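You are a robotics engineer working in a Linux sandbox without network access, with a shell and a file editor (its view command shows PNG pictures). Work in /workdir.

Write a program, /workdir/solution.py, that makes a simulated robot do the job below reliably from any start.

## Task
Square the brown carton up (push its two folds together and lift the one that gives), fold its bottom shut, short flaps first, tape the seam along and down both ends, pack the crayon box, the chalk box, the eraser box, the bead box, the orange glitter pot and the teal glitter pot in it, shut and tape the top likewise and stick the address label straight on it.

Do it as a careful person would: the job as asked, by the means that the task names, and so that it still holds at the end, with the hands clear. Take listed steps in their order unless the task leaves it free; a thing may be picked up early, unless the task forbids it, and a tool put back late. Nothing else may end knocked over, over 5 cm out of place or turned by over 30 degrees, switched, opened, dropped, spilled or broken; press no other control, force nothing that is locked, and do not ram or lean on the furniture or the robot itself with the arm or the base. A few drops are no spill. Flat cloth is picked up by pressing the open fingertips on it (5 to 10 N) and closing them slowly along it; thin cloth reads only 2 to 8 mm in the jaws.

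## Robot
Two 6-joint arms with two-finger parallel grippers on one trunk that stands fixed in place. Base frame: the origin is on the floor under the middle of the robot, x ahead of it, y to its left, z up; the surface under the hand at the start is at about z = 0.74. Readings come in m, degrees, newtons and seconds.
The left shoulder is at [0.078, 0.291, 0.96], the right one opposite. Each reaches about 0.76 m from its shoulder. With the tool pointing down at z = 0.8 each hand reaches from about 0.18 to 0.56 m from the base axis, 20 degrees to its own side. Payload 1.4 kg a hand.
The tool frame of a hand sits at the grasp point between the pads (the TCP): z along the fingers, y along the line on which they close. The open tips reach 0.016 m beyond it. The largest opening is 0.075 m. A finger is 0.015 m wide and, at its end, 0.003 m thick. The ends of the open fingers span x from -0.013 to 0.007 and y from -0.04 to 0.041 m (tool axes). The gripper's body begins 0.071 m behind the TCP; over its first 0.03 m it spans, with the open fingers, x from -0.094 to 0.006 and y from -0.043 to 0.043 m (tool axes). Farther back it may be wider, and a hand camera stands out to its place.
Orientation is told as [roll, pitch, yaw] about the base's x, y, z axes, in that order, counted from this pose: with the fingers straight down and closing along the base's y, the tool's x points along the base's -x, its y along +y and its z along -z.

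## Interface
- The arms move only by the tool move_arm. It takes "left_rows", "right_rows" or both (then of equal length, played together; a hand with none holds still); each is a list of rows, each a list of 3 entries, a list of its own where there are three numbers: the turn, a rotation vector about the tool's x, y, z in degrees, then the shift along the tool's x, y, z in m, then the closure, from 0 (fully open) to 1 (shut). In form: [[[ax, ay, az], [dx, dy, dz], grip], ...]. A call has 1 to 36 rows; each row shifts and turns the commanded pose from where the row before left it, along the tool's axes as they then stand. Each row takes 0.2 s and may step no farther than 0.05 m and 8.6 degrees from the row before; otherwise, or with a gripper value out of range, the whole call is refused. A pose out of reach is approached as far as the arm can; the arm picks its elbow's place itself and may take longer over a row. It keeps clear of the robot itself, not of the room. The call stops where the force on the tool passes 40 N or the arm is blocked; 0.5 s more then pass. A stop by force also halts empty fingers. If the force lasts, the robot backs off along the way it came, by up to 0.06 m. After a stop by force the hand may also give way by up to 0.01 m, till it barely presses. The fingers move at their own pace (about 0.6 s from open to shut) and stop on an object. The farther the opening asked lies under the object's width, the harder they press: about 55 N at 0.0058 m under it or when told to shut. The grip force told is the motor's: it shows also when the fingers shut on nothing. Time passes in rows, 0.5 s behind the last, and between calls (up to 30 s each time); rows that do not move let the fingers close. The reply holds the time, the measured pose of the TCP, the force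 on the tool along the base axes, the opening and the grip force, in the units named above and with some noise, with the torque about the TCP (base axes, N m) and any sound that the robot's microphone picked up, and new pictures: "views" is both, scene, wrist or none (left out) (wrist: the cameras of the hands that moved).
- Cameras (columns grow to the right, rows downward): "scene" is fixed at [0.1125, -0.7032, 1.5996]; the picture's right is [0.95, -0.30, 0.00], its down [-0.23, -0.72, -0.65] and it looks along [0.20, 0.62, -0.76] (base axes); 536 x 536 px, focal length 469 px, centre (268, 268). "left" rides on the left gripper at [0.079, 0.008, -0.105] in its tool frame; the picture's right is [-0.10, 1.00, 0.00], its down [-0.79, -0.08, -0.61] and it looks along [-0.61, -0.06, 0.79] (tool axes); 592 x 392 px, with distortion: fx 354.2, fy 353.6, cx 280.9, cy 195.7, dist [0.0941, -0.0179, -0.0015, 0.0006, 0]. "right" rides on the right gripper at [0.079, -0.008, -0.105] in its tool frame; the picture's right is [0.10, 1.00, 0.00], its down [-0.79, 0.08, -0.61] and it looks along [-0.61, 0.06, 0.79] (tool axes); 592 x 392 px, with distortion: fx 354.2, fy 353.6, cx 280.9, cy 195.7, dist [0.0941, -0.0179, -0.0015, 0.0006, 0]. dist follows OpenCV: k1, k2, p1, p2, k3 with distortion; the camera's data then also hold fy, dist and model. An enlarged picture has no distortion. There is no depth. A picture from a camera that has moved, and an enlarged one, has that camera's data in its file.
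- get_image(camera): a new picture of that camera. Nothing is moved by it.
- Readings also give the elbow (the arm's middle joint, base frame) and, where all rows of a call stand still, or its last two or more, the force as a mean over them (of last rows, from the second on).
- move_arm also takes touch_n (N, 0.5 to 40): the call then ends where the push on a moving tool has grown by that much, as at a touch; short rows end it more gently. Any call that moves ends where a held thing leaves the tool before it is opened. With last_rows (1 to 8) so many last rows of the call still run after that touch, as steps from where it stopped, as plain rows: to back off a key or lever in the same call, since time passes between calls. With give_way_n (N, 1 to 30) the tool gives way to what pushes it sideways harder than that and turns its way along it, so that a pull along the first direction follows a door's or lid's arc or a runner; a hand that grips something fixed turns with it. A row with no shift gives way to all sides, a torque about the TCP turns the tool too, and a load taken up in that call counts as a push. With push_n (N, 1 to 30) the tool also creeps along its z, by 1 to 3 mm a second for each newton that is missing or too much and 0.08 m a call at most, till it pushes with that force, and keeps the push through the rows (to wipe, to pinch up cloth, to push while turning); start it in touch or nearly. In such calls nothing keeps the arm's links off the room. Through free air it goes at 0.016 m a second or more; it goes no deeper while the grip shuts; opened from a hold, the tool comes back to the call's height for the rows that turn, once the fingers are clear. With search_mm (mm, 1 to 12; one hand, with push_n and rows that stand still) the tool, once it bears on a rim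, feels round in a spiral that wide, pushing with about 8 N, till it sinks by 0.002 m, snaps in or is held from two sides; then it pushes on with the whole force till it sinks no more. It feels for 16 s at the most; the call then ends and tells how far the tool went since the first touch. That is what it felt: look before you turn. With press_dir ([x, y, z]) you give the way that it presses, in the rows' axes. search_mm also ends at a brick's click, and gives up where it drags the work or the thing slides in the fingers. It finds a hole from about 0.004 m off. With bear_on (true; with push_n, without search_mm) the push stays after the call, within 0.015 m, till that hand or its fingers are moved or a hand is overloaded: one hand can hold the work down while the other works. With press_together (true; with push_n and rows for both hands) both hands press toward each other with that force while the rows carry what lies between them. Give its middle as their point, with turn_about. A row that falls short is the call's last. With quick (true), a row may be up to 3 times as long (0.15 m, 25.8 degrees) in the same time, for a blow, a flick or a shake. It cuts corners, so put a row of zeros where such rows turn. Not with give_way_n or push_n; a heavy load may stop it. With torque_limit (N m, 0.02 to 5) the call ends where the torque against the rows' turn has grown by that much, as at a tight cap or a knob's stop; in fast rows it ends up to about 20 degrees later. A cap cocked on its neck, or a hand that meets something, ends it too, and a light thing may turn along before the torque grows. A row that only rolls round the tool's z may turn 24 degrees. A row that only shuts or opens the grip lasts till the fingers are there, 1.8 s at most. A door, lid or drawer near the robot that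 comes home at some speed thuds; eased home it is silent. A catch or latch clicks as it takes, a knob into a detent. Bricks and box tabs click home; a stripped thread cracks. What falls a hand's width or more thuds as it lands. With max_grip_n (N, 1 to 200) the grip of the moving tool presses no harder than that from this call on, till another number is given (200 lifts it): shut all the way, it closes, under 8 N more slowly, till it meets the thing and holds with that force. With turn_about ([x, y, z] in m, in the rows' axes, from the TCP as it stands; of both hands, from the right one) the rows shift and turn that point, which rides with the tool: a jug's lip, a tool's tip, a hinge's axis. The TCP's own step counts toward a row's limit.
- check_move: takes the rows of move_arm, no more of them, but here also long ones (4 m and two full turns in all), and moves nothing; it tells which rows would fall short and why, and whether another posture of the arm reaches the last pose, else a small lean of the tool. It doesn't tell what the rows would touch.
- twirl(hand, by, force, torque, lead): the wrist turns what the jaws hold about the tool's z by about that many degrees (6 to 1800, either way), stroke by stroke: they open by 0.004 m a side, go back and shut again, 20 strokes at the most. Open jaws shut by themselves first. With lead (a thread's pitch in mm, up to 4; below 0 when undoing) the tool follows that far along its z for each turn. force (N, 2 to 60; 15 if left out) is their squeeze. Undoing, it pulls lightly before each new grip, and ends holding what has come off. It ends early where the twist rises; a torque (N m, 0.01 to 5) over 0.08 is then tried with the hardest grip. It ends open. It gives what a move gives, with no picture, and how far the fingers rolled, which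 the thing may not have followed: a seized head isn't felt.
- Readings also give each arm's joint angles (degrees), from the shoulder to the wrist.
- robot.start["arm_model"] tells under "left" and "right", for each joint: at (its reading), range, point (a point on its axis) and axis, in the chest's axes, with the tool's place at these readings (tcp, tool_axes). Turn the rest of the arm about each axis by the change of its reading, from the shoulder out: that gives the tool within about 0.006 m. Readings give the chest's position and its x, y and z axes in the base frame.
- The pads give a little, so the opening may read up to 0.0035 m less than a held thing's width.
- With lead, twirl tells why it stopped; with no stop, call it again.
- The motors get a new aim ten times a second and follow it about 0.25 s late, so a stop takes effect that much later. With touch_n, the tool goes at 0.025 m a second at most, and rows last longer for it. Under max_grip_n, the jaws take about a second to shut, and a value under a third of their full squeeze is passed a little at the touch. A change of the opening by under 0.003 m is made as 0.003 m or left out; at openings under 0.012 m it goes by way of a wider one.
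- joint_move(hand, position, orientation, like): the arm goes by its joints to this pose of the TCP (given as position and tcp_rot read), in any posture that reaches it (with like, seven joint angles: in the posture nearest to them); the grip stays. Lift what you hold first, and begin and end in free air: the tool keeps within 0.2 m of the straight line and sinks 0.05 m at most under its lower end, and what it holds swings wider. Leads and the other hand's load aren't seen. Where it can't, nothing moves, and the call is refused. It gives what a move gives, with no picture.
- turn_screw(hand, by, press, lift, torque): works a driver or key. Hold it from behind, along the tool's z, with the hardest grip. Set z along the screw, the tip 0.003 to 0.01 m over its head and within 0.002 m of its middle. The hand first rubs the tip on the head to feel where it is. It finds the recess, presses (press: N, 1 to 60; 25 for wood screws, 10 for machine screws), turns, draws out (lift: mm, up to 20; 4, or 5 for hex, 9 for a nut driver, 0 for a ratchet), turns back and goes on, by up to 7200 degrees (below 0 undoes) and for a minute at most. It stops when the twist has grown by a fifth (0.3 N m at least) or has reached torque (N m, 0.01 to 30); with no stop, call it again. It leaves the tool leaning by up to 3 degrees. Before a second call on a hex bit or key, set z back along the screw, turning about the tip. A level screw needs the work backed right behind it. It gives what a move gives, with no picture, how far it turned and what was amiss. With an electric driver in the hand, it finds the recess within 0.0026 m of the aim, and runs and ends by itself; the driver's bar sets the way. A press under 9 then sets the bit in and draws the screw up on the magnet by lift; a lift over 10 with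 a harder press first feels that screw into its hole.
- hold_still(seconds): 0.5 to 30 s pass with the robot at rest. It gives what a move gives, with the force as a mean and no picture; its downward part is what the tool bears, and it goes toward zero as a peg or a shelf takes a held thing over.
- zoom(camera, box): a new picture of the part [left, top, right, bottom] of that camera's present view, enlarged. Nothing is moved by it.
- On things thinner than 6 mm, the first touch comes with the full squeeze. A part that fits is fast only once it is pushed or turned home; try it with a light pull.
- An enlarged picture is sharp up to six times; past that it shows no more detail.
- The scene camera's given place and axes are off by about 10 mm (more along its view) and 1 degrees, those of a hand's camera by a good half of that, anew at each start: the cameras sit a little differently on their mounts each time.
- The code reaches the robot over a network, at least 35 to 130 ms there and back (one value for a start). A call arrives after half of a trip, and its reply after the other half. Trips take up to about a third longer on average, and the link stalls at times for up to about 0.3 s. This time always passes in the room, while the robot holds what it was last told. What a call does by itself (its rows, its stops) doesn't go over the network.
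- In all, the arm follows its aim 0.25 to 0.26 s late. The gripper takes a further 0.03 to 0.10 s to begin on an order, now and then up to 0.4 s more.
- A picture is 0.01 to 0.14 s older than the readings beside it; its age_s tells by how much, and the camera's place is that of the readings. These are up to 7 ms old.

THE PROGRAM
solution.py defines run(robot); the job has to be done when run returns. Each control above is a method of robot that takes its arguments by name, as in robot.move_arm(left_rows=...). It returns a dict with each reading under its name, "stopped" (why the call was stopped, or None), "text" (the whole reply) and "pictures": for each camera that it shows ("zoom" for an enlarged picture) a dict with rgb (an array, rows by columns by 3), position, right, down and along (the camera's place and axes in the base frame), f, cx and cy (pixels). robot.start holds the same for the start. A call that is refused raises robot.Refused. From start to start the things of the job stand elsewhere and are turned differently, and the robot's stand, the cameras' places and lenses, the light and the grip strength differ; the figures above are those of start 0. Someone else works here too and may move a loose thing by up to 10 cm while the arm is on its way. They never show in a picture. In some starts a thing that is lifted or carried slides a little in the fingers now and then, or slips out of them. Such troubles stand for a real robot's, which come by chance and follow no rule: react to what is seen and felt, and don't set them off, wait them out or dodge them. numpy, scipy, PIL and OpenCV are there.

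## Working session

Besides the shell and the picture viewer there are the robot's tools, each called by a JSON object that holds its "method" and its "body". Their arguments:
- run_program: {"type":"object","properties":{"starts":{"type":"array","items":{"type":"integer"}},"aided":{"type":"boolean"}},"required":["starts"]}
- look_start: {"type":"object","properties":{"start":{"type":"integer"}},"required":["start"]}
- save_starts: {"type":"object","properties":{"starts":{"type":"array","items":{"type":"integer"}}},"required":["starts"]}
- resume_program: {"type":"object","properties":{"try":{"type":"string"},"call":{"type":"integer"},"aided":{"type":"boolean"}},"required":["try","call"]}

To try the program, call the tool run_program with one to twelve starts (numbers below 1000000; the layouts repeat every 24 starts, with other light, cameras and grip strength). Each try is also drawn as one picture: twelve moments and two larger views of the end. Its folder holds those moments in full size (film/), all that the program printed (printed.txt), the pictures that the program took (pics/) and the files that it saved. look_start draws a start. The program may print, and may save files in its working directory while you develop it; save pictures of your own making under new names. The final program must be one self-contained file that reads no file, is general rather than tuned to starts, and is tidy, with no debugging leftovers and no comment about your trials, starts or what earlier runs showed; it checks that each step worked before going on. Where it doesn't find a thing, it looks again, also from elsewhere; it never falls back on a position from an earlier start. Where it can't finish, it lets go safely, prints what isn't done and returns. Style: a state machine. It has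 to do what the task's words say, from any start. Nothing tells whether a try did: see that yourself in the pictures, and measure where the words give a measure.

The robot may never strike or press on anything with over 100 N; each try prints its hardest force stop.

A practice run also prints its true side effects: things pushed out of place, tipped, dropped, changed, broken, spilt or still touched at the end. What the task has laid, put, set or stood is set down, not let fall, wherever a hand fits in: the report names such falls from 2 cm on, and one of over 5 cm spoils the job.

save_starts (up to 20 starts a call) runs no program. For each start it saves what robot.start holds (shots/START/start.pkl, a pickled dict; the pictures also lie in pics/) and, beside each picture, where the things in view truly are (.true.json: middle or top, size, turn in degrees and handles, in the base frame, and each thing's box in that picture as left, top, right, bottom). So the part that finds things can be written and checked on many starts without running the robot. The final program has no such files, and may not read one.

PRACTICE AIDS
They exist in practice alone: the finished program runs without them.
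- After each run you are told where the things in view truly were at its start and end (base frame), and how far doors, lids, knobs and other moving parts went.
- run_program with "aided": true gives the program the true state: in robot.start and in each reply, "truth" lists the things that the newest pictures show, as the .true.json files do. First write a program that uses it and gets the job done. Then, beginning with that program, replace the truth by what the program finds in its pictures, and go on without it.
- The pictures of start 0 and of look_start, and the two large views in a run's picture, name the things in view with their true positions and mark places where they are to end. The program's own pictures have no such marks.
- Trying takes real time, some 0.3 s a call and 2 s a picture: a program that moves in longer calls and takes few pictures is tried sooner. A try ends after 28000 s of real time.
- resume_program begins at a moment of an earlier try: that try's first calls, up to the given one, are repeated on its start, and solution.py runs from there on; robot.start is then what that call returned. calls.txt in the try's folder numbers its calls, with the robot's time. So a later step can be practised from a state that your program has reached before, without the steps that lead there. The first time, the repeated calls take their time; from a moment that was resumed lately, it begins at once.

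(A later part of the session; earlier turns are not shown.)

{"method": "run_program", "body": {"starts": [324,325,326,327,328,329,330,331,332,333,334,335]}}

```text
start 324: the program ran to its end; ended at 1863 s after 928 calls; force stops 1, the hardest at 40 N; side effects: none; picture: runs/168_start324/film.png
truly, at the start (base frame, m): brown carton middle [0.397, 0.204, 0.742], turned -90.0 degrees; crayon box middle [0.587, 0.189, 0.75], turned 38.0 degrees; brown carton inside top [0.357, 0.204, 0.818], turned -90.0 degrees; chalk box middle [0.353, 0.5, 0.752], turned 122.0 degrees; eraser box middle [0.683, 0.383, 0.754], turned 34.0 degrees; bead box middle [0.46, 0.548, 0.755], turned -141.0 degrees; orange glitter pot middle [0.454, 0.361, 0.761], turned 73.0 degrees; teal glitter pot middle [0.462, 0.461, 0.761], turned 142.0 degrees; address label middle [0.425, -0.325, 0.815], turned -90.0 degrees; brown carton back bottom flap middle [0.314, 0.054, 0.751], turned to 0.0 degrees (shut 90.0, open 0.0); brown carton back wall middle [0.398, 0.054, 0.751], turned to 178.0 degrees (shut 90.0, open 0.0); brown carton left bottom flap middle [0.317, 0.234, 0.748], turned to 0.0 degrees (shut 90.0, open 0.0); brown carton left wall middle [0.397, 0.234, 0.748], turned to 2.0 degrees (shut 90.0, open 0.0); brown carton front bottom flap middle [0.313, 0.204, 0.742], turned to 0.0 degrees (shut 90.0, open 0.0); brown carton back top flap middle [0.482, 0.055, 0.751], turned to 0.0 degrees (shut 90.0, open 0.0); brown carton left top flap middle [0.476, 0.235, 0.748], turned to 0.0 degrees (shut 90.0, open 0.0)
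truly, at the end (base frame, m): brown carton middle [0.483, -0.088, 0.787], turned 167.0 degrees; address label middle [0.498, -0.054, 0.835], turned -118.0 degrees
truly, parts that move: brown carton back bottom flap turns from 90 (shut) to 0 (open) degrees: 0 at the start, -7.7 to 90.3 on the way, 90 at the end; brown carton back wall turns from 90 (shut) to 0 (open) degrees: 178 at the start, 50.6 to 178 on the way, 92.5 at the end; brown carton left bottom flap turns from 90 (shut) to 0 (open) degrees: 0 at the start, 0 to 104.9 on the way, 89.7 at the end; brown carton left wall turns from 90 (shut) to 0 (open) degrees: 2 at the start, 2 to 129.4 on the way, 87.5 at the end; brown carton front bottom flap turns from 90 (shut) to 0 (open) degrees: 0 at the start, -0.9 to 90.3 on the way, 90 at the end; brown carton back top flap turns from 90 (shut) to 0 (open) degrees: 0 at the start, -0.5 to 90.3 on the way, 90.1 at the end; brown carton left top flap turns from 90 (shut) to 0 (open) degrees: 0 at the start, -4 to 109.3 on the way, 89.8 at the end; brown carton front top flap turns from 90 (shut) to 0 (open) degrees: 0 at the start, 0 to 90.3 on the way, 90.1 at the end
square: stopped in row 7 (left hand): the force on the tool passed its limit at 40 N (the readings are from 
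Not done: stick the label on

start 325: the program ran to its end; ended at 1845 s after 951 calls; force stops 0; side effects: none; picture: runs/168_start325/film.png
truly, at the start (base frame, m): brown carton middle [0.331, 0.075, 0.742], turned -94.0 degrees; crayon box middle [0.349, 0.303, 0.75], turned 105.0 degrees; brown carton inside top [0.291, 0.078, 0.818], turned -94.0 degrees; chalk box middle [0.313, 0.417, 0.752], turned -86.0 degrees; eraser box middle [0.564, 0.011, 0.754], turned -62.0 degrees; bead box middle [0.547, 0.367, 0.755], turned 167.0 degrees; orange glitter pot middle [0.501, 0.132, 0.761], turned 25.0 degrees; teal glitter pot middle [0.561, 0.277, 0.761], turned 93.0 degrees; address label middle [0.401, -0.456, 0.815], turned -65.0 degrees; brown carton back bottom flap middle [0.236, -0.068, 0.751], turned to 0.0 degrees (shut 90.0, open 0.0); brown carton back wall middle [0.319, -0.074, 0.751], turned to 178.0 degrees (shut 90.0, open 0.0); brown carton front bottom flap middle [0.247, 0.082, 0.742], turned to 0.0 degrees (shut 90.0, open 0.0); brown carton left bottom flap middle [0.253, 0.111, 0.748], turned to 0.0 degrees (shut 90.0, open 0.0); brown carton left wall middle [0.333, 0.105, 0.748], turned to 2.0 degrees (shut 90.0, open 0.0); brown carton back top flap middle [0.403, -0.081, 0.751], turned to 0.0 degrees (shut 90.0, open 0.0); brown carton front top flap middle [0.414, 0.069, 0.742], turned to 0.0 degrees (shut 90.0, open 0.0)
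truly, at the end (base frame, m): brown carton middle [0.471, 0.017, 0.787], turned -179.0 degrees; brown carton inside top [0.469, 0.094, 0.748], turned -179.0 degrees; address label middle [0.471, 0.064, 0.835], turned -87.0 degrees; label feeder middle [0.425, -0.445, 0.777], turned -65.0 degrees
truly, parts that move: brown carton back bottom flap turns from 90 (shut) to 0 (open) degrees: 0 at the start, -5.4 to 90.3 on the way, 90 at the end; brown carton back wall turns from 90 (shut) to 0 (open) degrees: 178 at the start, 53.1 to 178 on the way, 92.6 at the end; brown carton front bottom flap turns from 90 (shut) to 0 (open) degrees: 0 at the start, -1 to 90.3 on the way, 90 at the end; brown carton left bottom flap turns from 90 (shut) to 0 (open) degrees: 0 at the start, -0.2 to 110.2 on the way, 89.7 at the end; brown carton left wall turns from 90 (shut) to 0 (open) degrees: 2 at the start, 2 to 126.9 on the way, 87.4 at the end; brown carton back top flap turns from 90 (shut) to 0 (open) degrees: 0 at the start, -0.3 to 90.3 on the way, 90.2 at the end; brown carton front top flap turns from 90 (shut) to 0 (open) degrees: 0 at the start, 0 to 90.3 on the way, 90.1 at the end; brown carton left top flap turns from 90 (shut) to 0 (open) degrees: 0 at the start, -4.1 to 110 on the way, 89.9 at the end
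The carton is packed, taped and labelled.

start 326: the program ran to its end; ended at 1613 s after 805 calls; force stops 0; side effects: none; picture: runs/168_start326/film.png
truly, at the start (base frame, m): brown carton middle [0.458, 0.111, 0.742], turned -97.0 degrees; crayon box middle [0.397, 0.357, 0.75], turned -139.0 degrees; brown carton inside top [0.419, 0.116, 0.818], turned -97.0 degrees; chalk box middle [0.515, 0.395, 0.752], turned -133.0 degrees; eraser box middle [0.652, 0.281, 0.754], turned -88.0 degrees; bead box middle [0.668, 0.488, 0.755], turned 157.0 degrees; orange glitter pot middle [0.612, 0.379, 0.761], turned -89.0 degrees; teal glitter pot middle [0.458, 0.507, 0.761], turned 27.0 degrees; address label middle [0.58, -0.406, 0.815], turned -89.0 degrees; brown carton back bottom flap middle [0.357, -0.027, 0.751], turned to 0.0 degrees (shut 90.0, open 0.0); brown carton back wall middle [0.44, -0.037, 0.751], turned to 178.0 degrees (shut 90.0, open 0.0); brown carton front bottom flap middle [0.375, 0.122, 0.742], turned to 0.0 degrees (shut 90.0, open 0.0); brown carton left bottom flap middle [0.383, 0.151, 0.748], turned to 0.0 degrees (shut 90.0, open 0.0); brown carton left wall middle [0.462, 0.141, 0.748], turned to 2.0 degrees (shut 90.0, open 0.0); brown carton back top flap middle [0.523, -0.048, 0.751], turned to 0.0 degrees (shut 90.0, open 0.0); brown carton front top flap middle [0.542, 0.101, 0.742], turned to 0.0 degrees (shut 90.0, open 0.0)
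truly, at the end (base frame, m): brown carton middle [0.416, -0.108, 0.787], turned 139.0 degrees; address label middle [0.444, -0.068, 0.835], turned 52.0 degrees
truly, parts that move: brown carton back bottom flap turns from 90 (shut) to 0 (open) degrees: 0 at the start, -6.2 to 90.3 on the way, 90 at the end; brown carton back wall turns from 90 (shut) to 0 (open) degrees: 178 at the start, 52.2 to 178 on the way, 92.6 at the end; brown carton front bottom flap turns from 90 (shut) to 0 (open) degrees: 0 at the start, -1.4 to 90.3 on the way, 90 at the end; brown carton left bottom flap turns from 90 (shut) to 0 (open) degrees: 0 at the start, -0.1 to 103.4 on the way, 89.7 at the end; brown carton left wall turns from 90 (shut) to 0 (open) degrees: 2 at the start, 2 to 127.8 on the way, 87.4 at the end; brown carton back top flap turns from 90 (shut) to 0 (open) degrees: 0 at the start, -0.1 to 90.3 on the way, 90.2 at the end; brown carton front top flap turns from 90 (shut) to 0 (open) degrees: 0 at the start, 0 to 90.3 on the way, 90.1 at the end; brown carton left top flap turns from 90 (shut) to 0 (open) degrees: 0 at the start, -4.7 to 107.7 on the way, 89.9 at the end
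The carton is packed, taped and labelled.

start 327: the program ran to its end; ended at 2056 s after 1047 calls; force stops 0; side effects: none; picture: runs/168_start327/film.png
truly, at the start (base frame, m): brown carton middle [0.486, 0.097, 0.742], turned -68.0 degrees; crayon box middle [0.431, 0.292, 0.75], turned 148.0 degrees; brown carton inside top [0.449, 0.082, 0.818], turned -68.0 degrees; chalk box middle [0.42, 0.403, 0.752], turned 29.0 degrees; eraser box middle [0.698, 0.063, 0.754], turned -58.0 degrees; bead box middle [0.679, 0.424, 0.755], turned -85.0 degrees; orange glitter pot middle [0.713, 0.181, 0.761], turned -163.0 degrees; teal glitter pot middle [0.614, 0.332, 0.761], turned 126.0 degrees; address label middle [0.467, -0.446, 0.815], turned -110.0 degrees; brown carton back bottom flap middle [0.466, -0.073, 0.751], turned to 0.0 degrees (shut 90.0, open 0.0); brown carton front bottom flap middle [0.408, 0.065, 0.742], turned to 0.0 degrees (shut 90.0, open 0.0); brown carton left bottom flap middle [0.401, 0.095, 0.748], turned to 0.0 degrees (shut 90.0, open 0.0); brown carton right bottom flap middle [0.481, -0.1, 0.744], turned to -0.0 degrees (shut 90.0, open 0.0); brown carton left wall middle [0.474, 0.125, 0.748], turned to 2.0 degrees (shut 90.0, open 0.0); brown carton back wall middle [0.543, -0.041, 0.751], turned to 178.0 degrees (shut 90.0, open 0.0); brown carton left top flap middle [0.548, 0.155, 0.748], turned to 0.0 degrees (shut 90.0, open 0.0)
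truly, at the end (base frame, m): brown carton middle [0.509, -0.051, 0.787], turned -178.0 degrees; address label middle [0.504, -0.008, 0.835], turned -88.0 degrees; label feeder middle [0.492, -0.455, 0.777], turned -110.0 degrees
truly, parts that move: brown carton back bottom flap turns from 90 (shut) to 0 (open) degrees: 0 at the start, -6.5 to 90.3 on the way, 90 at the end; brown carton front bottom flap turns from 90 (shut) to 0 (open) degrees: 0 at the start, -2 to 90.3 on the way, 90 at the end; brown carton left bottom flap turns from 90 (shut) to 0 (open) degrees: 0 at the start, 0 to 101.8 on the way, 89.7 at the end; brown carton right bottom flap turns from 90 (shut) to 0 (open) degrees: -0 at the start, -1.7 to 113 on the way, 89.7 at the end; brown carton left wall turns from 90 (shut) to 0 (open) degrees: 2 at the start, 2 to 127.7 on the way, 87.4 at the end; brown carton back wall turns from 90 (shut) to 0 (open) degrees: 178 at the start, 52.3 to 178 on the way, 92.6 at the end; brown carton left top flap turns from 90 (shut) to 0 (open) degrees: 0 at the start, -5 to 108.1 on the way, 89.8 at the end; brown carton front top flap turns from 90 (shut) to 0 (open) degrees: 0 at the start, 0 to 90.3 on the way, 90.1 at the end
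fold: the last flap does not go down
The carton is packed, taped and labelled.

start 328: the program ran to its end; ended at 1820 s after 982 calls; force stops 0; side effects: none; picture: runs/168_start328/film.png
truly, at the start (base frame, m): brown carton middle [0.345, 0.017, 0.742], turned -96.0 degrees; crayon box middle [0.506, 0.321, 0.75], turned 95.0 degrees; brown carton inside top [0.305, 0.022, 0.818], turned -96.0 degrees; chalk box middle [0.357, 0.242, 0.752], turned 77.0 degrees; eraser box middle [0.561, 0.165, 0.754], turned -72.0 degrees; bead box middle [0.257, 0.306, 0.755], turned -120.0 degrees; orange glitter pot middle [0.463, 0.174, 0.761], turned -20.0 degrees; teal glitter pot middle [0.28, 0.187, 0.761], turned 75.0 degrees; address label middle [0.312, -0.519, 0.815], turned -82.0 degrees; brown carton front bottom flap middle [0.261, 0.027, 0.742], turned to 0.0 degrees (shut 90.0, open 0.0); brown carton back bottom flap middle [0.245, -0.122, 0.751], turned to 0.0 degrees (shut 90.0, open 0.0); brown carton left bottom flap middle [0.268, 0.056, 0.748], turned to 0.0 degrees (shut 90.0, open 0.0); brown carton back wall middle [0.328, -0.132, 0.751], turned to 178.0 degrees (shut 90.0, open 0.0); brown carton left wall middle [0.348, 0.047, 0.748], turned to 2.0 degrees (shut 90.0, open 0.0); brown carton left top flap middle [0.427, 0.039, 0.748], turned to 0.0 degrees (shut 90.0, open 0.0); brown carton front top flap middle [0.428, 0.008, 0.742], turned to 0.0 degrees (shut 90.0, open 0.0)
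truly, at the end (base frame, m): brown carton middle [0.41, -0.108, 0.787], turned 137.0 degrees; address label middle [0.447, -0.067, 0.835], turned -130.0 degrees; label feeder middle [0.338, -0.515, 0.777], turned -82.0 degrees
truly, parts that move: brown carton front bottom flap turns from 90 (shut) to 0 (open) degrees: 0 at the start, -1.1 to 90.2 on the way, 90 at the end; brown carton back bottom flap turns from 90 (shut) to 0 (open) degrees: 0 at the start, -6.9 to 90.3 on the way, 90 at the end; brown carton left bottom flap turns from 90 (shut) to 0 (open) degrees: 0 at the start, -0.1 to 103.7 on the way, 89.7 at the end; brown carton back wall turns from 90 (shut) to 0 (open) degrees: 178 at the start, 51 to 178 on the way, 91.9 at the end; brown carton left wall turns from 90 (shut) to 0 (open) degrees: 2 at the start, 2 to 129 on the way, 88.1 at the end; brown carton left top flap turns from 90 (shut) to 0 (open) degrees: 0 at the start, -3.1 to 103.8 on the way, 89.9 at the end; brown carton front top flap turns from 90 (shut) to 0 (open) degrees: 0 at the start, 0 to 90.3 on the way, 90.2 at the end; brown carton back top flap turns from 90 (shut) to 0 (open) degrees: 0 at the start, -0.2 to 90.3 on the way, 90.2 at the end
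make_room: the chalk box is not held
make_room: the teal glitter pot is not held
pack: the teal glitter pot is not held
The carton is packed, taped and labelled.

start 329: the program ran to its end; ended at 2012 s after 1018 calls; force stops 0; side effects: none; picture: runs/168_start329/film.png
truly, at the start (base frame, m): brown carton middle [0.477, 0.149, 0.742], turned -80.0 degrees; crayon box middle [0.633, 0.484, 0.75], turned -71.0 degrees; brown carton inside top [0.438, 0.142, 0.818], turned -80.0 degrees; chalk box middle [0.479, 0.43, 0.752], turned 157.0 degrees; eraser box middle [0.731, 0.28, 0.754], turned -61.0 degrees; bead box middle [0.498, 0.554, 0.755], turned 47.0 degrees; orange glitter pot middle [0.759, 0.502, 0.761], turned -142.0 degrees; teal glitter pot middle [0.58, 0.362, 0.761], turned -72.0 degrees; address label middle [0.518, -0.378, 0.815], turned -65.0 degrees; brown carton back bottom flap middle [0.422, -0.014, 0.751], turned to 0.0 degrees (shut 90.0, open 0.0); brown carton right bottom flap middle [0.431, -0.043, 0.744], turned to -0.0 degrees (shut 90.0, open 0.0); brown carton front bottom flap middle [0.395, 0.134, 0.742], turned to 0.0 degrees (shut 90.0, open 0.0); brown carton left bottom flap middle [0.393, 0.164, 0.748], turned to 0.0 degrees (shut 90.0, open 0.0); brown carton back wall middle [0.504, 0.001, 0.751], turned to 178.0 degrees (shut 90.0, open 0.0); brown carton left wall middle [0.472, 0.178, 0.748], turned to 2.0 degrees (shut 90.0, open 0.0); brown carton back top flap middle [0.587, 0.016, 0.751], turned to 0.0 degrees (shut 90.0, open 0.0)
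truly, at the end (base frame, m): brown carton middle [0.463, -0.085, 0.787], turned 155.0 degrees; address label middle [0.484, -0.037, 0.835], turned 68.0 degrees
truly, parts that move: brown carton back bottom flap turns from 90 (shut) to 0 (open) degrees: 0 at the start, -10.3 to 90.3 on the way, 90 at the end; brown carton right bottom flap turns from 90 (shut) to 0 (open) degrees: -0 at the start, -1.8 to 117.6 on the way, 89.7 at the end; brown carton front bottom flap turns from 90 (shut) to 0 (open) degrees: 0 at the start, -1.4 to 90.3 on the way, 90 at the end; brown carton left bottom flap turns from 90 (shut) to 0 (open) degrees: 0 at the start, -0.3 to 108.2 on the way, 89.7 at the end; brown carton back wall turns from 90 (shut) to 0 (open) degrees: 178 at the start, 50.1 to 178 on the way, 92.6 at the end; brown carton left wall turns from 90 (shut) to 0 (open) degrees: 2 at the start, 2 to 129.9 on the way, 87.4 at the end; brown carton back top flap turns from 90 (shut) to 0 (open) degrees: 0 at the start, -0.2 to 90.3 on the way, 90 at the end; brown carton left top flap turns from 90 (shut) to 0 (open) degrees: 0 at the start, -4.1 to 111.5 on the way, 89.7 at the end
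pack: the crayon box is not held
The carton is packed, taped and labelled.

start 330: the program ran to its end; ended at 2158 s after 1042 calls; force stops 0; side effects: none; picture: runs/168_start330/film.png
truly, at the start (base frame, m): brown carton middle [0.464, 0.15, 0.742], turned -8.0 degrees; crayon box middle [0.468, 0.338, 0.75], turned -11.0 degrees; brown carton inside top [0.458, 0.111, 0.818], turned -8.0 degrees; chalk box middle [0.468, 0.459, 0.752], turned -4.0 degrees; eraser box middle [0.6, 0.408, 0.754], turned 75.0 degrees; bead box middle [0.555, 0.532, 0.755], turned -163.0 degrees; orange glitter pot middle [0.695, 0.482, 0.761], turned -119.0 degrees; teal glitter pot middle [0.341, 0.496, 0.761], turned -155.0 degrees; address label middle [0.447, -0.364, 0.815], turned -122.0 degrees; brown carton left bottom flap middle [0.423, 0.075, 0.748], turned to 0.0 degrees (shut 90.0, open 0.0); brown carton front bottom flap middle [0.452, 0.067, 0.742], turned to 0.0 degrees (shut 90.0, open 0.0); brown carton left wall middle [0.434, 0.154, 0.748], turned to 2.0 degrees (shut 90.0, open 0.0); brown carton left top flap middle [0.445, 0.234, 0.748], turned to 0.0 degrees (shut 90.0, open 0.0); brown carton front top flap middle [0.476, 0.233, 0.742], turned to 0.0 degrees (shut 90.0, open 0.0); brown carton back bottom flap middle [0.601, 0.046, 0.751], turned to 0.0 degrees (shut 90.0, open 0.0); brown carton back wall middle [0.612, 0.129, 0.751], turned to 178.0 degrees (shut 90.0, open 0.0)
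truly, at the end (base frame, m): brown carton middle [0.462, -0.054, 0.787], turned 173.0 degrees; address label middle [0.472, -0.01, 0.835], turned -97.0 degrees
truly, parts that move: brown carton left bottom flap turns from 90 (shut) to 0 (open) degrees: 0 at the start, -0.1 to 109.1 on the way, 89.7 at the end; brown carton front bottom flap turns from 90 (shut) to 0 (open) degrees: 0 at the start, -0.8 to 90.3 on the way, 90 at the end; brown carton left wall turns from 90 (shut) to 0 (open) degrees: 2 at the start, 2 to 128.4 on the way, 87.8 at the end; brown carton left top flap turns from 90 (shut) to 0 (open) degrees: 0 at the start, -3.2 to 109.9 on the way, 89.7 at the end; brown carton front top flap turns from 90 (shut) to 0 (open) degrees: 0 at the start, 0 to 90.3 on the way, 90 at the end; brown carton back bottom flap turns from 90 (shut) to 0 (open) degrees: 0 at the start, -5.9 to 90.3 on the way, 90 at the end; brown carton back wall turns from 90 (shut) to 0 (open) degrees: 178 at the start, 51.6 to 178 on the way, 92.2 at the end; brown carton back top flap turns from 90 (shut) to 0 (open) degrees: 0 at the start, -0.2 to 90.3 on the way, 90.1 at the end
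The carton is packed, taped and labelled.

start 331: the program ran to its end; ended at 2076 s after 1034 calls; force stops 0; side effects: none; picture: runs/168_start331/film.png
truly, at the start (base frame, m): brown carton middle [0.299, 0.06, 0.742], turned -102.0 degrees; crayon box middle [0.571, 0.185, 0.75], turned -163.0 degrees; brown carton inside top [0.26, 0.068, 0.818], turned -102.0 degrees; chalk box middle [0.303, 0.452, 0.752], turned 83.0 degrees; eraser box middle [0.232, 0.358, 0.754], turned -86.0 degrees; bead box middle [0.559, 0.298, 0.755], turned -127.0 degrees; orange glitter pot middle [0.32, 0.214, 0.761], turned -156.0 degrees; teal glitter pot middle [0.424, 0.188, 0.761], turned -176.0 degrees; address label middle [0.435, -0.432, 0.815], turned -104.0 degrees; brown carton back wall middle [0.269, -0.087, 0.751], turned to 178.0 degrees (shut 90.0, open 0.0); brown carton back bottom flap middle [0.187, -0.07, 0.751], turned to 0.0 degrees (shut 90.0, open 0.0); brown carton left wall middle [0.305, 0.09, 0.748], turned to 2.0 degrees (shut 90.0, open 0.0); brown carton front bottom flap middle [0.217, 0.077, 0.742], turned to 0.0 degrees (shut 90.0, open 0.0); brown carton back top flap middle [0.351, -0.104, 0.751], turned to 0.0 degrees (shut 90.0, open 0.0); brown carton left bottom flap middle [0.227, 0.106, 0.748], turned to 0.0 degrees (shut 90.0, open 0.0); brown carton front top flap middle [0.381, 0.043, 0.742], turned to 0.0 degrees (shut 90.0, open 0.0)
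truly, at the end (base frame, m): brown carton middle [0.524, 0.019, 0.787], turned 180.0 degrees; brown carton inside top [0.525, 0.095, 0.748], turned 180.0 degrees; address label middle [0.516, 0.068, 0.835], turned -89.0 degrees; label feeder middle [0.46, -0.438, 0.777], turned -104.0 degrees
truly, parts that move: brown carton back wall turns from 90 (shut) to 0 (open) degrees: 178 at the start, 51.2 to 178 on the way, 92.6 at the end; brown carton back bottom flap turns from 90 (shut) to 0 (open) degrees: 0 at the start, -4.4 to 90.3 on the way, 90 at the end; brown carton left wall turns from 90 (shut) to 0 (open) degrees: 2 at the start, 2 to 128.8 on the way, 87.4 at the end; brown carton front bottom flap turns from 90 (shut) to 0 (open) degrees: 0 at the start, -1.5 to 90.3 on the way, 90 at the end; brown carton back top flap turns from 90 (shut) to 0 (open) degrees: 0 at the start, -0.2 to 90.3 on the way, 90.2 at the end; brown carton left bottom flap turns from 90 (shut) to 0 (open) degrees: 0 at the start, -0.2 to 102.9 on the way, 89.7 at the end; brown carton front top flap turns from 90 (shut) to 0 (open) degrees: 0 at the start, 0 to 90.3 on the way, 90.1 at the end; brown carton left top flap turns from 90 (shut) to 0 (open) degrees: 0 at the start, -4 to 106.9 on the way, 89.9 at the end
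make_room: the crayon box is not held
tape: the carton has given way to the gun
The carton is packed, taped and labelled.

start 332: the program ran to its end; ended at 1636 s after 839 calls; force stops 0; side effects: none; picture: runs/168_start332/film.png
truly, at the start (base frame, m): brown carton middle [0.449, 0.183, 0.742], turned -94.0 degrees; crayon box middle [0.656, 0.129, 0.75], turned -149.0 degrees; brown carton inside top [0.41, 0.186, 0.818], turned -94.0 degrees; chalk box middle [0.447, 0.497, 0.752], turned 168.0 degrees; eraser box middle [0.711, 0.475, 0.754], turned 12.0 degrees; bead box middle [0.717, 0.337, 0.755], turned -44.0 degrees; orange glitter pot middle [0.597, 0.428, 0.761], turned 89.0 degrees; teal glitter pot middle [0.428, 0.37, 0.761], turned -137.0 degrees; address label middle [0.55, -0.353, 0.815], turned -74.0 degrees; brown carton back bottom flap middle [0.355, 0.039, 0.751], turned to 0.0 degrees (shut 90.0, open 0.0); brown carton left bottom flap middle [0.372, 0.219, 0.748], turned to 0.0 degrees (shut 90.0, open 0.0); brown carton front bottom flap middle [0.366, 0.189, 0.742], turned to 0.0 degrees (shut 90.0, open 0.0); brown carton back wall middle [0.439, 0.033, 0.751], turned to 178.0 degrees (shut 90.0, open 0.0); brown carton left wall middle [0.451, 0.213, 0.748], turned to 2.0 degrees (shut 90.0, open 0.0); brown carton left top flap middle [0.531, 0.207, 0.748], turned to 0.0 degrees (shut 90.0, open 0.0); brown carton back top flap middle [0.522, 0.028, 0.751], turned to 0.0 degrees (shut 90.0, open 0.0)
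truly, at the end (base frame, m): brown carton middle [0.496, -0.039, 0.787], turned 152.0 degrees; brown carton inside top [0.532, 0.029, 0.748], turned 152.0 degrees; address label middle [0.517, 0.005, 0.835], turned 64.0 degrees
truly, parts that move: brown carton back bottom flap turns from 90 (shut) to 0 (open) degrees: 0 at the start, -6.7 to 90.3 on the way, 90 at the end; brown carton left bottom flap turns from 90 (shut) to 0 (open) degrees: 0 at the start, 0 to 101.9 on the way, 89.7 at the end; brown carton front bottom flap turns from 90 (shut) to 0 (open) degrees: 0 at the start, -0.5 to 90.3 on the way, 90 at the end; brown carton back wall turns from 90 (shut) to 0 (open) degrees: 178 at the start, 50.6 to 178 on the way, 91.9 at the end; brown carton left wall turns from 90 (shut) to 0 (open) degrees: 2 at the start, 2 to 129.4 on the way, 88.1 at the end; brown carton left top flap turns from 90 (shut) to 0 (open) degrees: 0 at the start, -4.2 to 110.5 on the way, 89.8 at the end; brown carton back top flap turns from 90 (shut) to 0 (open) degrees: 0 at the start, -0.4 to 90.3 on the way, 90.1 at the end; brown carton front top flap turns from 90 (shut) to 0 (open) degrees: 0 at the start, 0 to 90.3 on the way, 90.1 at the end
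The carton is packed, taped and labelled.

start 333: the program ran to its end; ended at 1747 s after 901 calls; force stops 0; side effects: none; picture: runs/168_start333/film.png
truly, at the start (base frame, m): brown carton middle [0.468, 0.076, 0.742], turned -69.0 degrees; crayon box middle [0.48, 0.329, 0.75], turned -127.0 degrees; brown carton inside top [0.431, 0.062, 0.818], turned -69.0 degrees; chalk box middle [0.35, 0.299, 0.752], turned 71.0 degrees; eraser box middle [0.38, 0.424, 0.754], turned -1.0 degrees; bead box middle [0.481, 0.427, 0.755], turned -170.0 degrees; orange glitter pot middle [0.632, 0.346, 0.761], turned 46.0 degrees; teal glitter pot middle [0.661, 0.439, 0.761], turned -41.0 degrees; address label middle [0.44, -0.421, 0.815], turned -94.0 degrees; brown carton front bottom flap middle [0.39, 0.046, 0.742], turned to 0.0 degrees (shut 90.0, open 0.0); brown carton left bottom flap middle [0.382, 0.075, 0.748], turned to 0.0 degrees (shut 90.0, open 0.0); brown carton back bottom flap middle [0.443, -0.094, 0.751], turned to 0.0 degrees (shut 90.0, open 0.0); brown carton left wall middle [0.457, 0.104, 0.748], turned to 2.0 degrees (shut 90.0, open 0.0); brown carton back wall middle [0.522, -0.064, 0.751], turned to 178.0 degrees (shut 90.0, open 0.0); brown carton left top flap middle [0.532, 0.133, 0.748], turned to 0.0 degrees (shut 90.0, open 0.0); brown carton front top flap middle [0.546, 0.106, 0.742], turned to 0.0 degrees (shut 90.0, open 0.0)
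truly, at the end (base frame, m): brown carton middle [0.492, -0.048, 0.787], turned 176.0 degrees; address label middle [0.491, -0.001, 0.835], turned -92.0 degrees; label feeder middle [0.466, -0.423, 0.777], turned -95.0 degrees
truly, parts that move: brown carton front bottom flap turns from 90 (shut) to 0 (open) degrees: 0 at the start, -1.5 to 90.3 on the way, 90 at the end; brown carton left bottom flap turns from 90 (shut) to 0 (open) degrees: 0 at the start, 0 to 103.3 on the way, 89.7 at the end; brown carton back bottom flap turns from 90 (shut) to 0 (open) degrees: 0 at the start, -6 to 90.3 on the way, 90 at the end; brown carton left wall turns from 90 (shut) to 0 (open) degrees: 2 at the start, 2 to 127.8 on the way, 88.2 at the end; brown carton back wall turns from 90 (shut) to 0 (open) degrees: 178 at the start, 52.2 to 178 on the way, 91.8 at the end; brown carton left top flap turns from 90 (shut) to 0 (open) degrees: 0 at the start, -4.8 to 106.6 on the way, 89.8 at the end; brown carton front top flap turns from 90 (shut) to 0 (open) degrees: 0 at the start, 0 to 90.3 on the way, 90.1 at the end; brown carton back top flap turns from 90 (shut) to 0 (open) degrees: 0 at the start, -0.1 to 90.3 on the way, 90.2 at the end
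The carton is packed, taped and labelled.

start 334: the program ran to its end; ended at 1819 s after 965 calls; force stops 0; side effects: none; picture: runs/168_start334/film.png
truly, at the start (base frame, m): brown carton middle [0.411, 0.023, 0.742], turned -109.0 degrees; crayon box middle [0.459, 0.219, 0.75], turned 38.0 degrees; brown carton inside top [0.374, 0.036, 0.818], turned -109.0 degrees; chalk box middle [0.29, 0.252, 0.752], turned 98.0 degrees; eraser box middle [0.62, -0.012, 0.754], turned -28.0 degrees; bead box middle [0.423, 0.423, 0.755], turned -64.0 degrees; orange glitter pot middle [0.586, 0.153, 0.761], turned 126.0 degrees; teal glitter pot middle [0.464, 0.338, 0.761], turned -162.0 degrees; address label middle [0.481, -0.508, 0.815], turned -113.0 degrees; brown carton back bottom flap middle [0.284, -0.092, 0.751], turned to 0.0 degrees (shut 90.0, open 0.0); brown carton back wall middle [0.363, -0.119, 0.751], turned to 178.0 degrees (shut 90.0, open 0.0); brown carton front bottom flap middle [0.332, 0.05, 0.742], turned to 0.0 degrees (shut 90.0, open 0.0); brown carton left bottom flap middle [0.345, 0.077, 0.748], turned to 0.0 degrees (shut 90.0, open 0.0); brown carton back top flap middle [0.443, -0.145, 0.751], turned to 0.0 degrees (shut 90.0, open 0.0); brown carton left wall middle [0.421, 0.052, 0.748], turned to 2.0 degrees (shut 90.0, open 0.0); brown carton front top flap middle [0.491, -0.003, 0.742], turned to 0.0 degrees (shut 90.0, open 0.0)
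truly, at the end (base frame, m): brown carton middle [0.422, -0.107, 0.787], turned 137.0 degrees; address label middle [0.451, -0.069, 0.835], turned 48.0 degrees; label feeder middle [0.505, -0.518, 0.777], turned -113.0 degrees
truly, parts that move: brown carton back bottom flap turns from 90 (shut) to 0 (open) degrees: 0 at the start, -5.3 to 90.3 on the way, 90 at the end; brown carton back wall turns from 90 (shut) to 0 (open) degrees: 178 at the start, 51.4 to 178 on the way, 91.7 at the end; brown carton front bottom flap turns from 90 (shut) to 0 (open) degrees: 0 at the start, -1.3 to 90.3 on the way, 90 at the end; brown carton left bottom flap turns from 90 (shut) to 0 (open) degrees: 0 at the start, -0.2 to 102.5 on the way, 89.7 at the end; brown carton back top flap turns from 90 (shut) to 0 (open) degrees: 0 at the start, 0 to 90.3 on the way, 90.2 at the end; brown carton left wall turns from 90 (shut) to 0 (open) degrees: 2 at the start, 2 to 128.6 on the way, 88.3 at the end; brown carton front top flap turns from 90 (shut) to 0 (open) degrees: 0 at the start, 0 to 90.3 on the way, 90.2 at the end; brown carton left top flap turns from 90 (shut) to 0 (open) degrees: 0 at the start, -3.4 to 108.1 on the way, 89.9 at the end
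The carton is packed, taped and labelled.

start 335: the program ran to its end; ended at 1820 s after 927 calls; force stops 0; side effects: none; picture: runs/168_start335/film.png
truly, at the start (base frame, m): brown carton middle [0.396, 0.118, 0.742], turned -117.0 degrees; crayon box middle [0.343, 0.309, 0.75], turned -21.0 degrees; brown carton inside top [0.361, 0.137, 0.818], turned -117.0 degrees; chalk box middle [0.306, 0.458, 0.752], turned -102.0 degrees; eraser box middle [0.476, 0.301, 0.754], turned -12.0 degrees; bead box middle [0.549, 0.515, 0.755], turned -74.0 degrees; orange glitter pot middle [0.482, 0.408, 0.761], turned 38.0 degrees; teal glitter pot middle [0.68, 0.425, 0.761], turned -162.0 degrees; address label middle [0.438, -0.362, 0.815], turned -81.0 degrees; brown carton back bottom flap middle [0.253, 0.024, 0.751], turned to 0.0 degrees (shut 90.0, open 0.0); brown carton back wall middle [0.327, -0.015, 0.751], turned to 178.0 degrees (shut 90.0, open 0.0); brown carton front bottom flap middle [0.322, 0.157, 0.742], turned to 0.0 degrees (shut 90.0, open 0.0); brown carton back top flap middle [0.402, -0.053, 0.751], turned to 0.0 degrees (shut 90.0, open 0.0); brown carton left bottom flap middle [0.339, 0.182, 0.748], turned to 0.0 degrees (shut 90.0, open 0.0); brown carton left wall middle [0.41, 0.145, 0.748], turned to 2.0 degrees (shut 90.0, open 0.0); brown carton front top flap middle [0.471, 0.08, 0.742], turned to 0.0 degrees (shut 90.0, open 0.0)
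truly, at the end (base frame, m): brown carton middle [0.504, -0.075, 0.787], turned -177.0 degrees; address label middle [0.5, -0.028, 0.835], turned -89.0 degrees
truly, parts that move: brown carton back bottom flap turns from 90 (shut) to 0 (open) degrees: 0 at the start, -5.5 to 90.3 on the way, 90 at the end; brown carton back wall turns from 90 (shut) to 0 (open) degrees: 178 at the start, 51.1 to 178 on the way, 92.3 at the end; brown carton front bottom flap turns from 90 (shut) to 0 (open) degrees: 0 at the start, -1.5 to 90.3 on the way, 90 at the end; brown carton back top flap turns from 90 (shut) to 0 (open) degrees: 0 at the start, 0 to 90.3 on the way, 90.2 at the end; brown carton left bottom flap turns from 90 (shut) to 0 (open) degrees: 0 at the start, -0.1 to 104.7 on the way, 89.7 at the end; brown carton left wall turns from 90 (shut) to 0 (open) degrees: 2 at the start, 2 to 128.9 on the way, 87.7 at the end; brown carton front top flap turns from 90 (shut) to 0 (open) degrees: 0 at the start, 0 to 90.3 on the way, 90.1 at the end; brown carton left top flap turns from 90 (shut) to 0 (open) degrees: 0 at the start, -3.9 to 110.5 on the way, 89.9 at the end
The carton is packed, taped and labelled.
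```

```bash
cd /workdir; cat dev/ends.py; python3 dev/ends.py 168; ls runs/168_start324 runs/168_start324/film; ls runs/168_start324/pics | grep png | tail -24; cat src/g6_label.py
```

```text
import sys,glob,os
from PIL import Image, ImageDraw
run=sys.argv[1]; ds=sorted(glob.glob('runs/%s_start*'%run))
W=Image.new('RGB',(6*268,(len(ds)+2)//3*268)); d=ImageDraw.Draw(W)
for k,x in enumerate(ds):
    fs=sorted(glob.glob(x+'/film/*.png'))
    for j,f in enumerate((fs[0],fs[-1])):
        im=Image.open(f).convert('RGB'); w,h=im.size
        W.paste(im.crop((int(.28*w),int(.26*h),w,int(.98*h))).resize((268,268),Image.LANCZOS),((k%3*2+j)*268,k//3*268))
    d.text((k%3*536+3,k//3*268+2),x.split('start')[1],fill=(255,255,0))
W.save('tmp/ends.png')
runs/168_start324:
calls.txt
film
film.png
pics
printed.txt
solution.py

runs/168_start324/film:
00_0s.png
01_59s.png
02_106s.png
03_200s.png
04_277s.png
05_462s.png
06_648s.png
07_933s.png
08_1090s.png
09_1342s.png
10_1573s.png
11_1863s.png
795_left.png
796_zoom.png
804_right.png
812_zoom.png
863_right.png
868_zoom.png
869_zoom.png
872_left.png
876_right.png
878_zoom.png
880_right.png
898_zoom.png
900_zoom.png
902_right.png
916_zoom.png
928_zoom.png
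929_zoom.png
952_zoom.png
953_zoom.png
954_zoom.png
969_zoom.png
970_zoom.png
974_right.png
988_right.png


# ---------------------------------------------------------------- the label
#
# The label's frame: x from the end that stands out of the feeder to the other, z up.

LABEL = vec(.114, .076)
ON_FEEDER, FREE_LENGTH = .075 * Z, .101
LAYING = (48, 38, 28, 18, 10)


def feeder_under(label):
    return block(label, (-.033, -.06, -.075), (.085, .06, -.001))


def label_place(carton):
    return carton.pose @ level(0, -.028, HINGE_HEIGHT[LEFT] + SKIN, 0)


def labelling_spots(obstacles, on_table):
    """Places for the shut carton that give the right arm more room to lay the label level."""
    cartons = [standing(x, y, yaw, upper=SHUT, lower=SHUT) for x in (.42, .465, .51) for y in (-.04, .03, .1) for yaw in (-37, -18, 0, 18)]
    return [carton for carton in cartons if on_table(carton.pose.p) > .11 and gap(carton.hull, obstacles) > .03]


def put_finger(body, hand, points, carton, force, partners):
    """Press shut fingertips on the lid at the first of these points; give tool axes that suit them all."""
    arm = body.arms[hand]
    R = body.attitude(hand, [points[0] + .03 * Z, *points[::-1]], [TABLE_TOP] + body.surroundings,
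                      [[carton.hull]] * (len(points) + 1), partners)
    if arm.force.any():
        body.move(**{hand: [FREE, arm.aimed.shifted(.04 * Z)]}, speed=.08)
    body.approach(hand, tip_at(points[0] + .025 * Z, R), 1, 0)
    body.move(**{hand: [tip_at(points[0], R), -force * Z]}, speed=.05)
    return R


class Labelling:
    """The right hand pinches the label's free end, draws it off, and lays it from its other end on.

    The pinch has a bearing in the label's plane and one or the other finger on top. The hand cannot be
    held level, so the held end is pitched and twisted, at the feeder and over the lid, as far as needed.
    A twisted label lands askew, so the plan may choose one of the other places for the carton."""

    def __init__(self, body, label, carton, elsewhere=()):
        self.body, self.label, self.taken = body, label, False
        self.others = [TABLE_TOP] + [thing for name, thing in body.things.items() if name not in ("carton", "feeder")]
        bends, picks = [(pitch, twist) for pitch in (0, 10, 20, 30, 40) for twist in (0, 10, 20, 30, 38)], {}
        for pinch in [(bearing, flip) for bearing in range(-100, 101, 10) for flip in (1, -1)]:
            rooms = body.easiest("right", [self.drawing(pinch, *bend) for bend in bends], self.others + [carton.hull],
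                                 width=.02, touched=[feeder_under(label)])
            costs = crowding(rooms[:, None], 14) + [.01 * pitch ** 2 + .02 * twist ** 2 for pitch, twist in bends]
            if rooms[costs.argmin()] > -3:
                picks[pinch] = costs.min(), bends[costs.argmin()]
        plans = [self.plan(picks, carton, 0)]
        if plans[0][0] > 70:
            plans += [self.plan(picks, other, 45 + .6 * abs(other.pose.yaw - carton.pose.yaw)) for other in elsewhere]
        _, self.carton, pinch, lay = min(plans, key=lambda plan: plan[0])
        if pinch is None:
            raise Trouble("the label is out of reach")
        log("  label", ints([min(plans[0][0], 999), len(plans)]), ints(1000 * self.carton.pose.p[:2]), round(self.carton.pose.yaw), pinch, picks[pinch][1], lay)
        self.way = self.drawing(pinch, *picks[pinch][1])
        self.choose(pinch, *lay)

    def plan(self, picks, carton, extra):
        """The cost, the carton, the pinch and the bend of the best way to lay the label with the carton standing so."""
        body, self.carton = self.body, carton
        bends = [(turn, pitch, twist) for turn in (0, 180) for pitch in (10, 20, 30, 40) for twist in (0, 5, 10, 15, 22, 28)]
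        steep, plans = ATTITUDES[ATTITUDES[:, 2, 2] < -.6][::2], [(np.inf, carton, None, None)]
        for pinch, (cost, _) in picks.items():
            ways = [[self.choose(pinch, *bend).pose(LAYING[0], .012), self.pose(LAYING[-1]), self.off(.03)] for bend in bends]
            rooms = body.easiest("right", ways, self.others + [feeder_under(self.label)], width=.01, touched=[carton.hull])
            costs = crowding(rooms[:, None], 14) + [{10: 45, 30: 0}.get(pitch, 4) + .5 * twist ** 2 for _, pitch, twist in bends]
            if rooms[costs.argmin()] > -3:
                self.choose(pinch, *bends[costs.argmin()])
                pin = body.ease("left", tip_at(self.pin, steep), width=0, touched=[carton.hull],
                                partner=body.right.angles(self.pose(LAYING[-1]))).max()
                plans.append((extra + cost + costs.min() + crowding(vec(pin), 16), carton, pinch, bends[costs.argmin()]))
        return min(plans, key=lambda plan: plan[0])

    @staticmethod
    def holding(point, pinch, pitch, twist):
        """The hand in the label's axes, with the middle of the held end at a point."""
        bearing, flip = pinch
        R = rot(Y, pitch) @ rot(X, -np.sign(bearing) * twist) @ rot(Z, bearing) @ axes(X, y=flip * Z)
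        return tip_at(point - .021 * np.clip(bearing / 40, -1, 1) * Y, R)

    def drawing(self, pinch, pitch, twist):
        """The hand before the label, on it, and drawing it out and up."""
        on = self.holding(-.045 * X, pinch, pitch, twist)
        *way, up = [self.label @ on.shifted(by) for by in
                    (-.03 * unit(on.R[:, 2] * vec(1, 1, 0)), 0, vec(-.02, 0, .015), vec(-.005, 0, .11))]
        return way + [up.turned(rot(np.cross(up.p - self.body.right.foot, Z), 18), up @ TIP)]

    def choose(self, pinch, turn, pitch, twist):
        self.hold = pinch, pitch, twist
        self.place = self.aim = label_place(self.carton).turned(rot(Z, turn), label_place(self.carton).p)
        return self

    @property
    def pin(self):
        return self.place @ vec(.032, 0, .001) + .012 * self.carton.pose.R[:, 1]

    def pose(self, slope, above=0.0):
        """The hand while the label slopes down to its place on the lid."""
        pinch, pitch, twist = self.hold
        held = vec(LABEL[0] / 2 - FREE_LENGTH * cos(slope), 0, FREE_LENGTH * sin(slope) + above + .0003 * twist)
        return self.aim @ self.holding(held, pinch, pitch, twist)

    def off(self, distance):
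        """The hand when it has slid so far off the laid label."""
        pose = self.pose(LAYING[-1])
        return pose.shifted(distance * (unit(-pose.R[:, 2] * vec(1, 1, 0) - self.place.R[:, 0]) + .27 * Z))

    def take(self):
        """Jaws that shut hard by the feeder's edge may stop the arm, but hold the label all the same."""
        body = self.body
        before, on, *drawn = self.way
        body.approach("right", before, closure(.03), 0)
        body.move(right=on, speed=.05)
        body.settle("right")
        self.taken = True
        with suppress(Trouble):
            body.move(right=[closure(.022), closure(.014), 1, 1, 1])
        body.move(right=[1, *drawn], speed=.04)

    def bring(self):
        self.aim = self.place
        self.body.right.carry(self.holding(np.zeros(3), self.hold[0], 0, 0).inverse(), vec((.04, 0, -.02, .045), (.08, 0, -.045, .045)))
        self.body.travel("right", self.pose(LAYING[0], .05), pace=.7)
        self.body.right.carry()
        self.lower()

    def lower(self):
        """Until the far end just lies on the lid, where it does not stick yet."""
        self.body.move(right=self.pose(LAYING[0], .012), speed=.08)
        self.body.settle("right")
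        self.body.move(right=[self.pose(slope) for slope in LAYING[:3]], speed=.04)
        self.body.settle("right", tries=1)

    def correct(self, seen):
        """Lift it off again and lay it so that what is seen comes to its place; tell whether the arm can."""
        lifted, before = self.pose(LAYING[1], .012), self.aim
        self.aim = self.place @ seen.inverse() @ before
        if not near(self.aim, self.place, .04, 16) or self.body.right.room(self.pose(LAYING[0], .012), self.pose(LAYING[-1])) < 0:
            self.aim = before
            return False
        self.body.move(right=lifted, speed=.04)
        self.lower()
        return True

    def stick(self):
        body = self.body
        body.move(right=[self.pose(slope) for slope in LAYING[3:]], speed=.04)
        put_finger(body, "left", [self.pin], self.carton, 11, [body.right.q])
        self.taken = False
        body.move(right=[closure(.016)] * 3)
        body.move(right=self.off(.045), speed=.04)
        body.move(left=[FREE, body.left.aimed.shifted(.04 * Z)], speed=.08)
        body.park("left", "right")


def smooth(body, carton, label):
    """The left hand holds the carton while the right one strokes the label down, toward the robot."""
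    label = label.turned(rot(Z, 180 * (label.R[:, 0] @ carton.pose.R[:, 0] < 0)), label.p)
    strokes = [[label @ vec(x, y, .001) for x in (.048, -.08)] for y in (0, -.025, .025)]
    ends = [point for stroke in strokes for point in stroke]
    put_finger(body, "left", [carton.pose @ vec(0, .055, HINGE_HEIGHT[LEFT] + SKIN)], carton, 14,
               body.right.angles(stack([tip_at(point, pointing(60, 25)) for point in ends])))
    R = put_finger(body, "right", ends, carton, 5, [body.left.q])
    for k, (start, end) in enumerate(strokes):
        if k:
            body.move(right=[tip_at(start + .015 * Z, R), tip_at(start, R), -5 * Z], speed=.08)
        body.move(right=(tip_at(end, R), 2 * unit(end - start) - 5 * Z), speed=.06); log("   stroke", ints(1000 * label.local(body.right.tip)))
        body.move(right=(tip_at(end + .015 * Z, R), FREE), speed=.08)
    body.move(left=[FREE, body.left.aimed.shifted(.04 * Z)], speed=.08)
```

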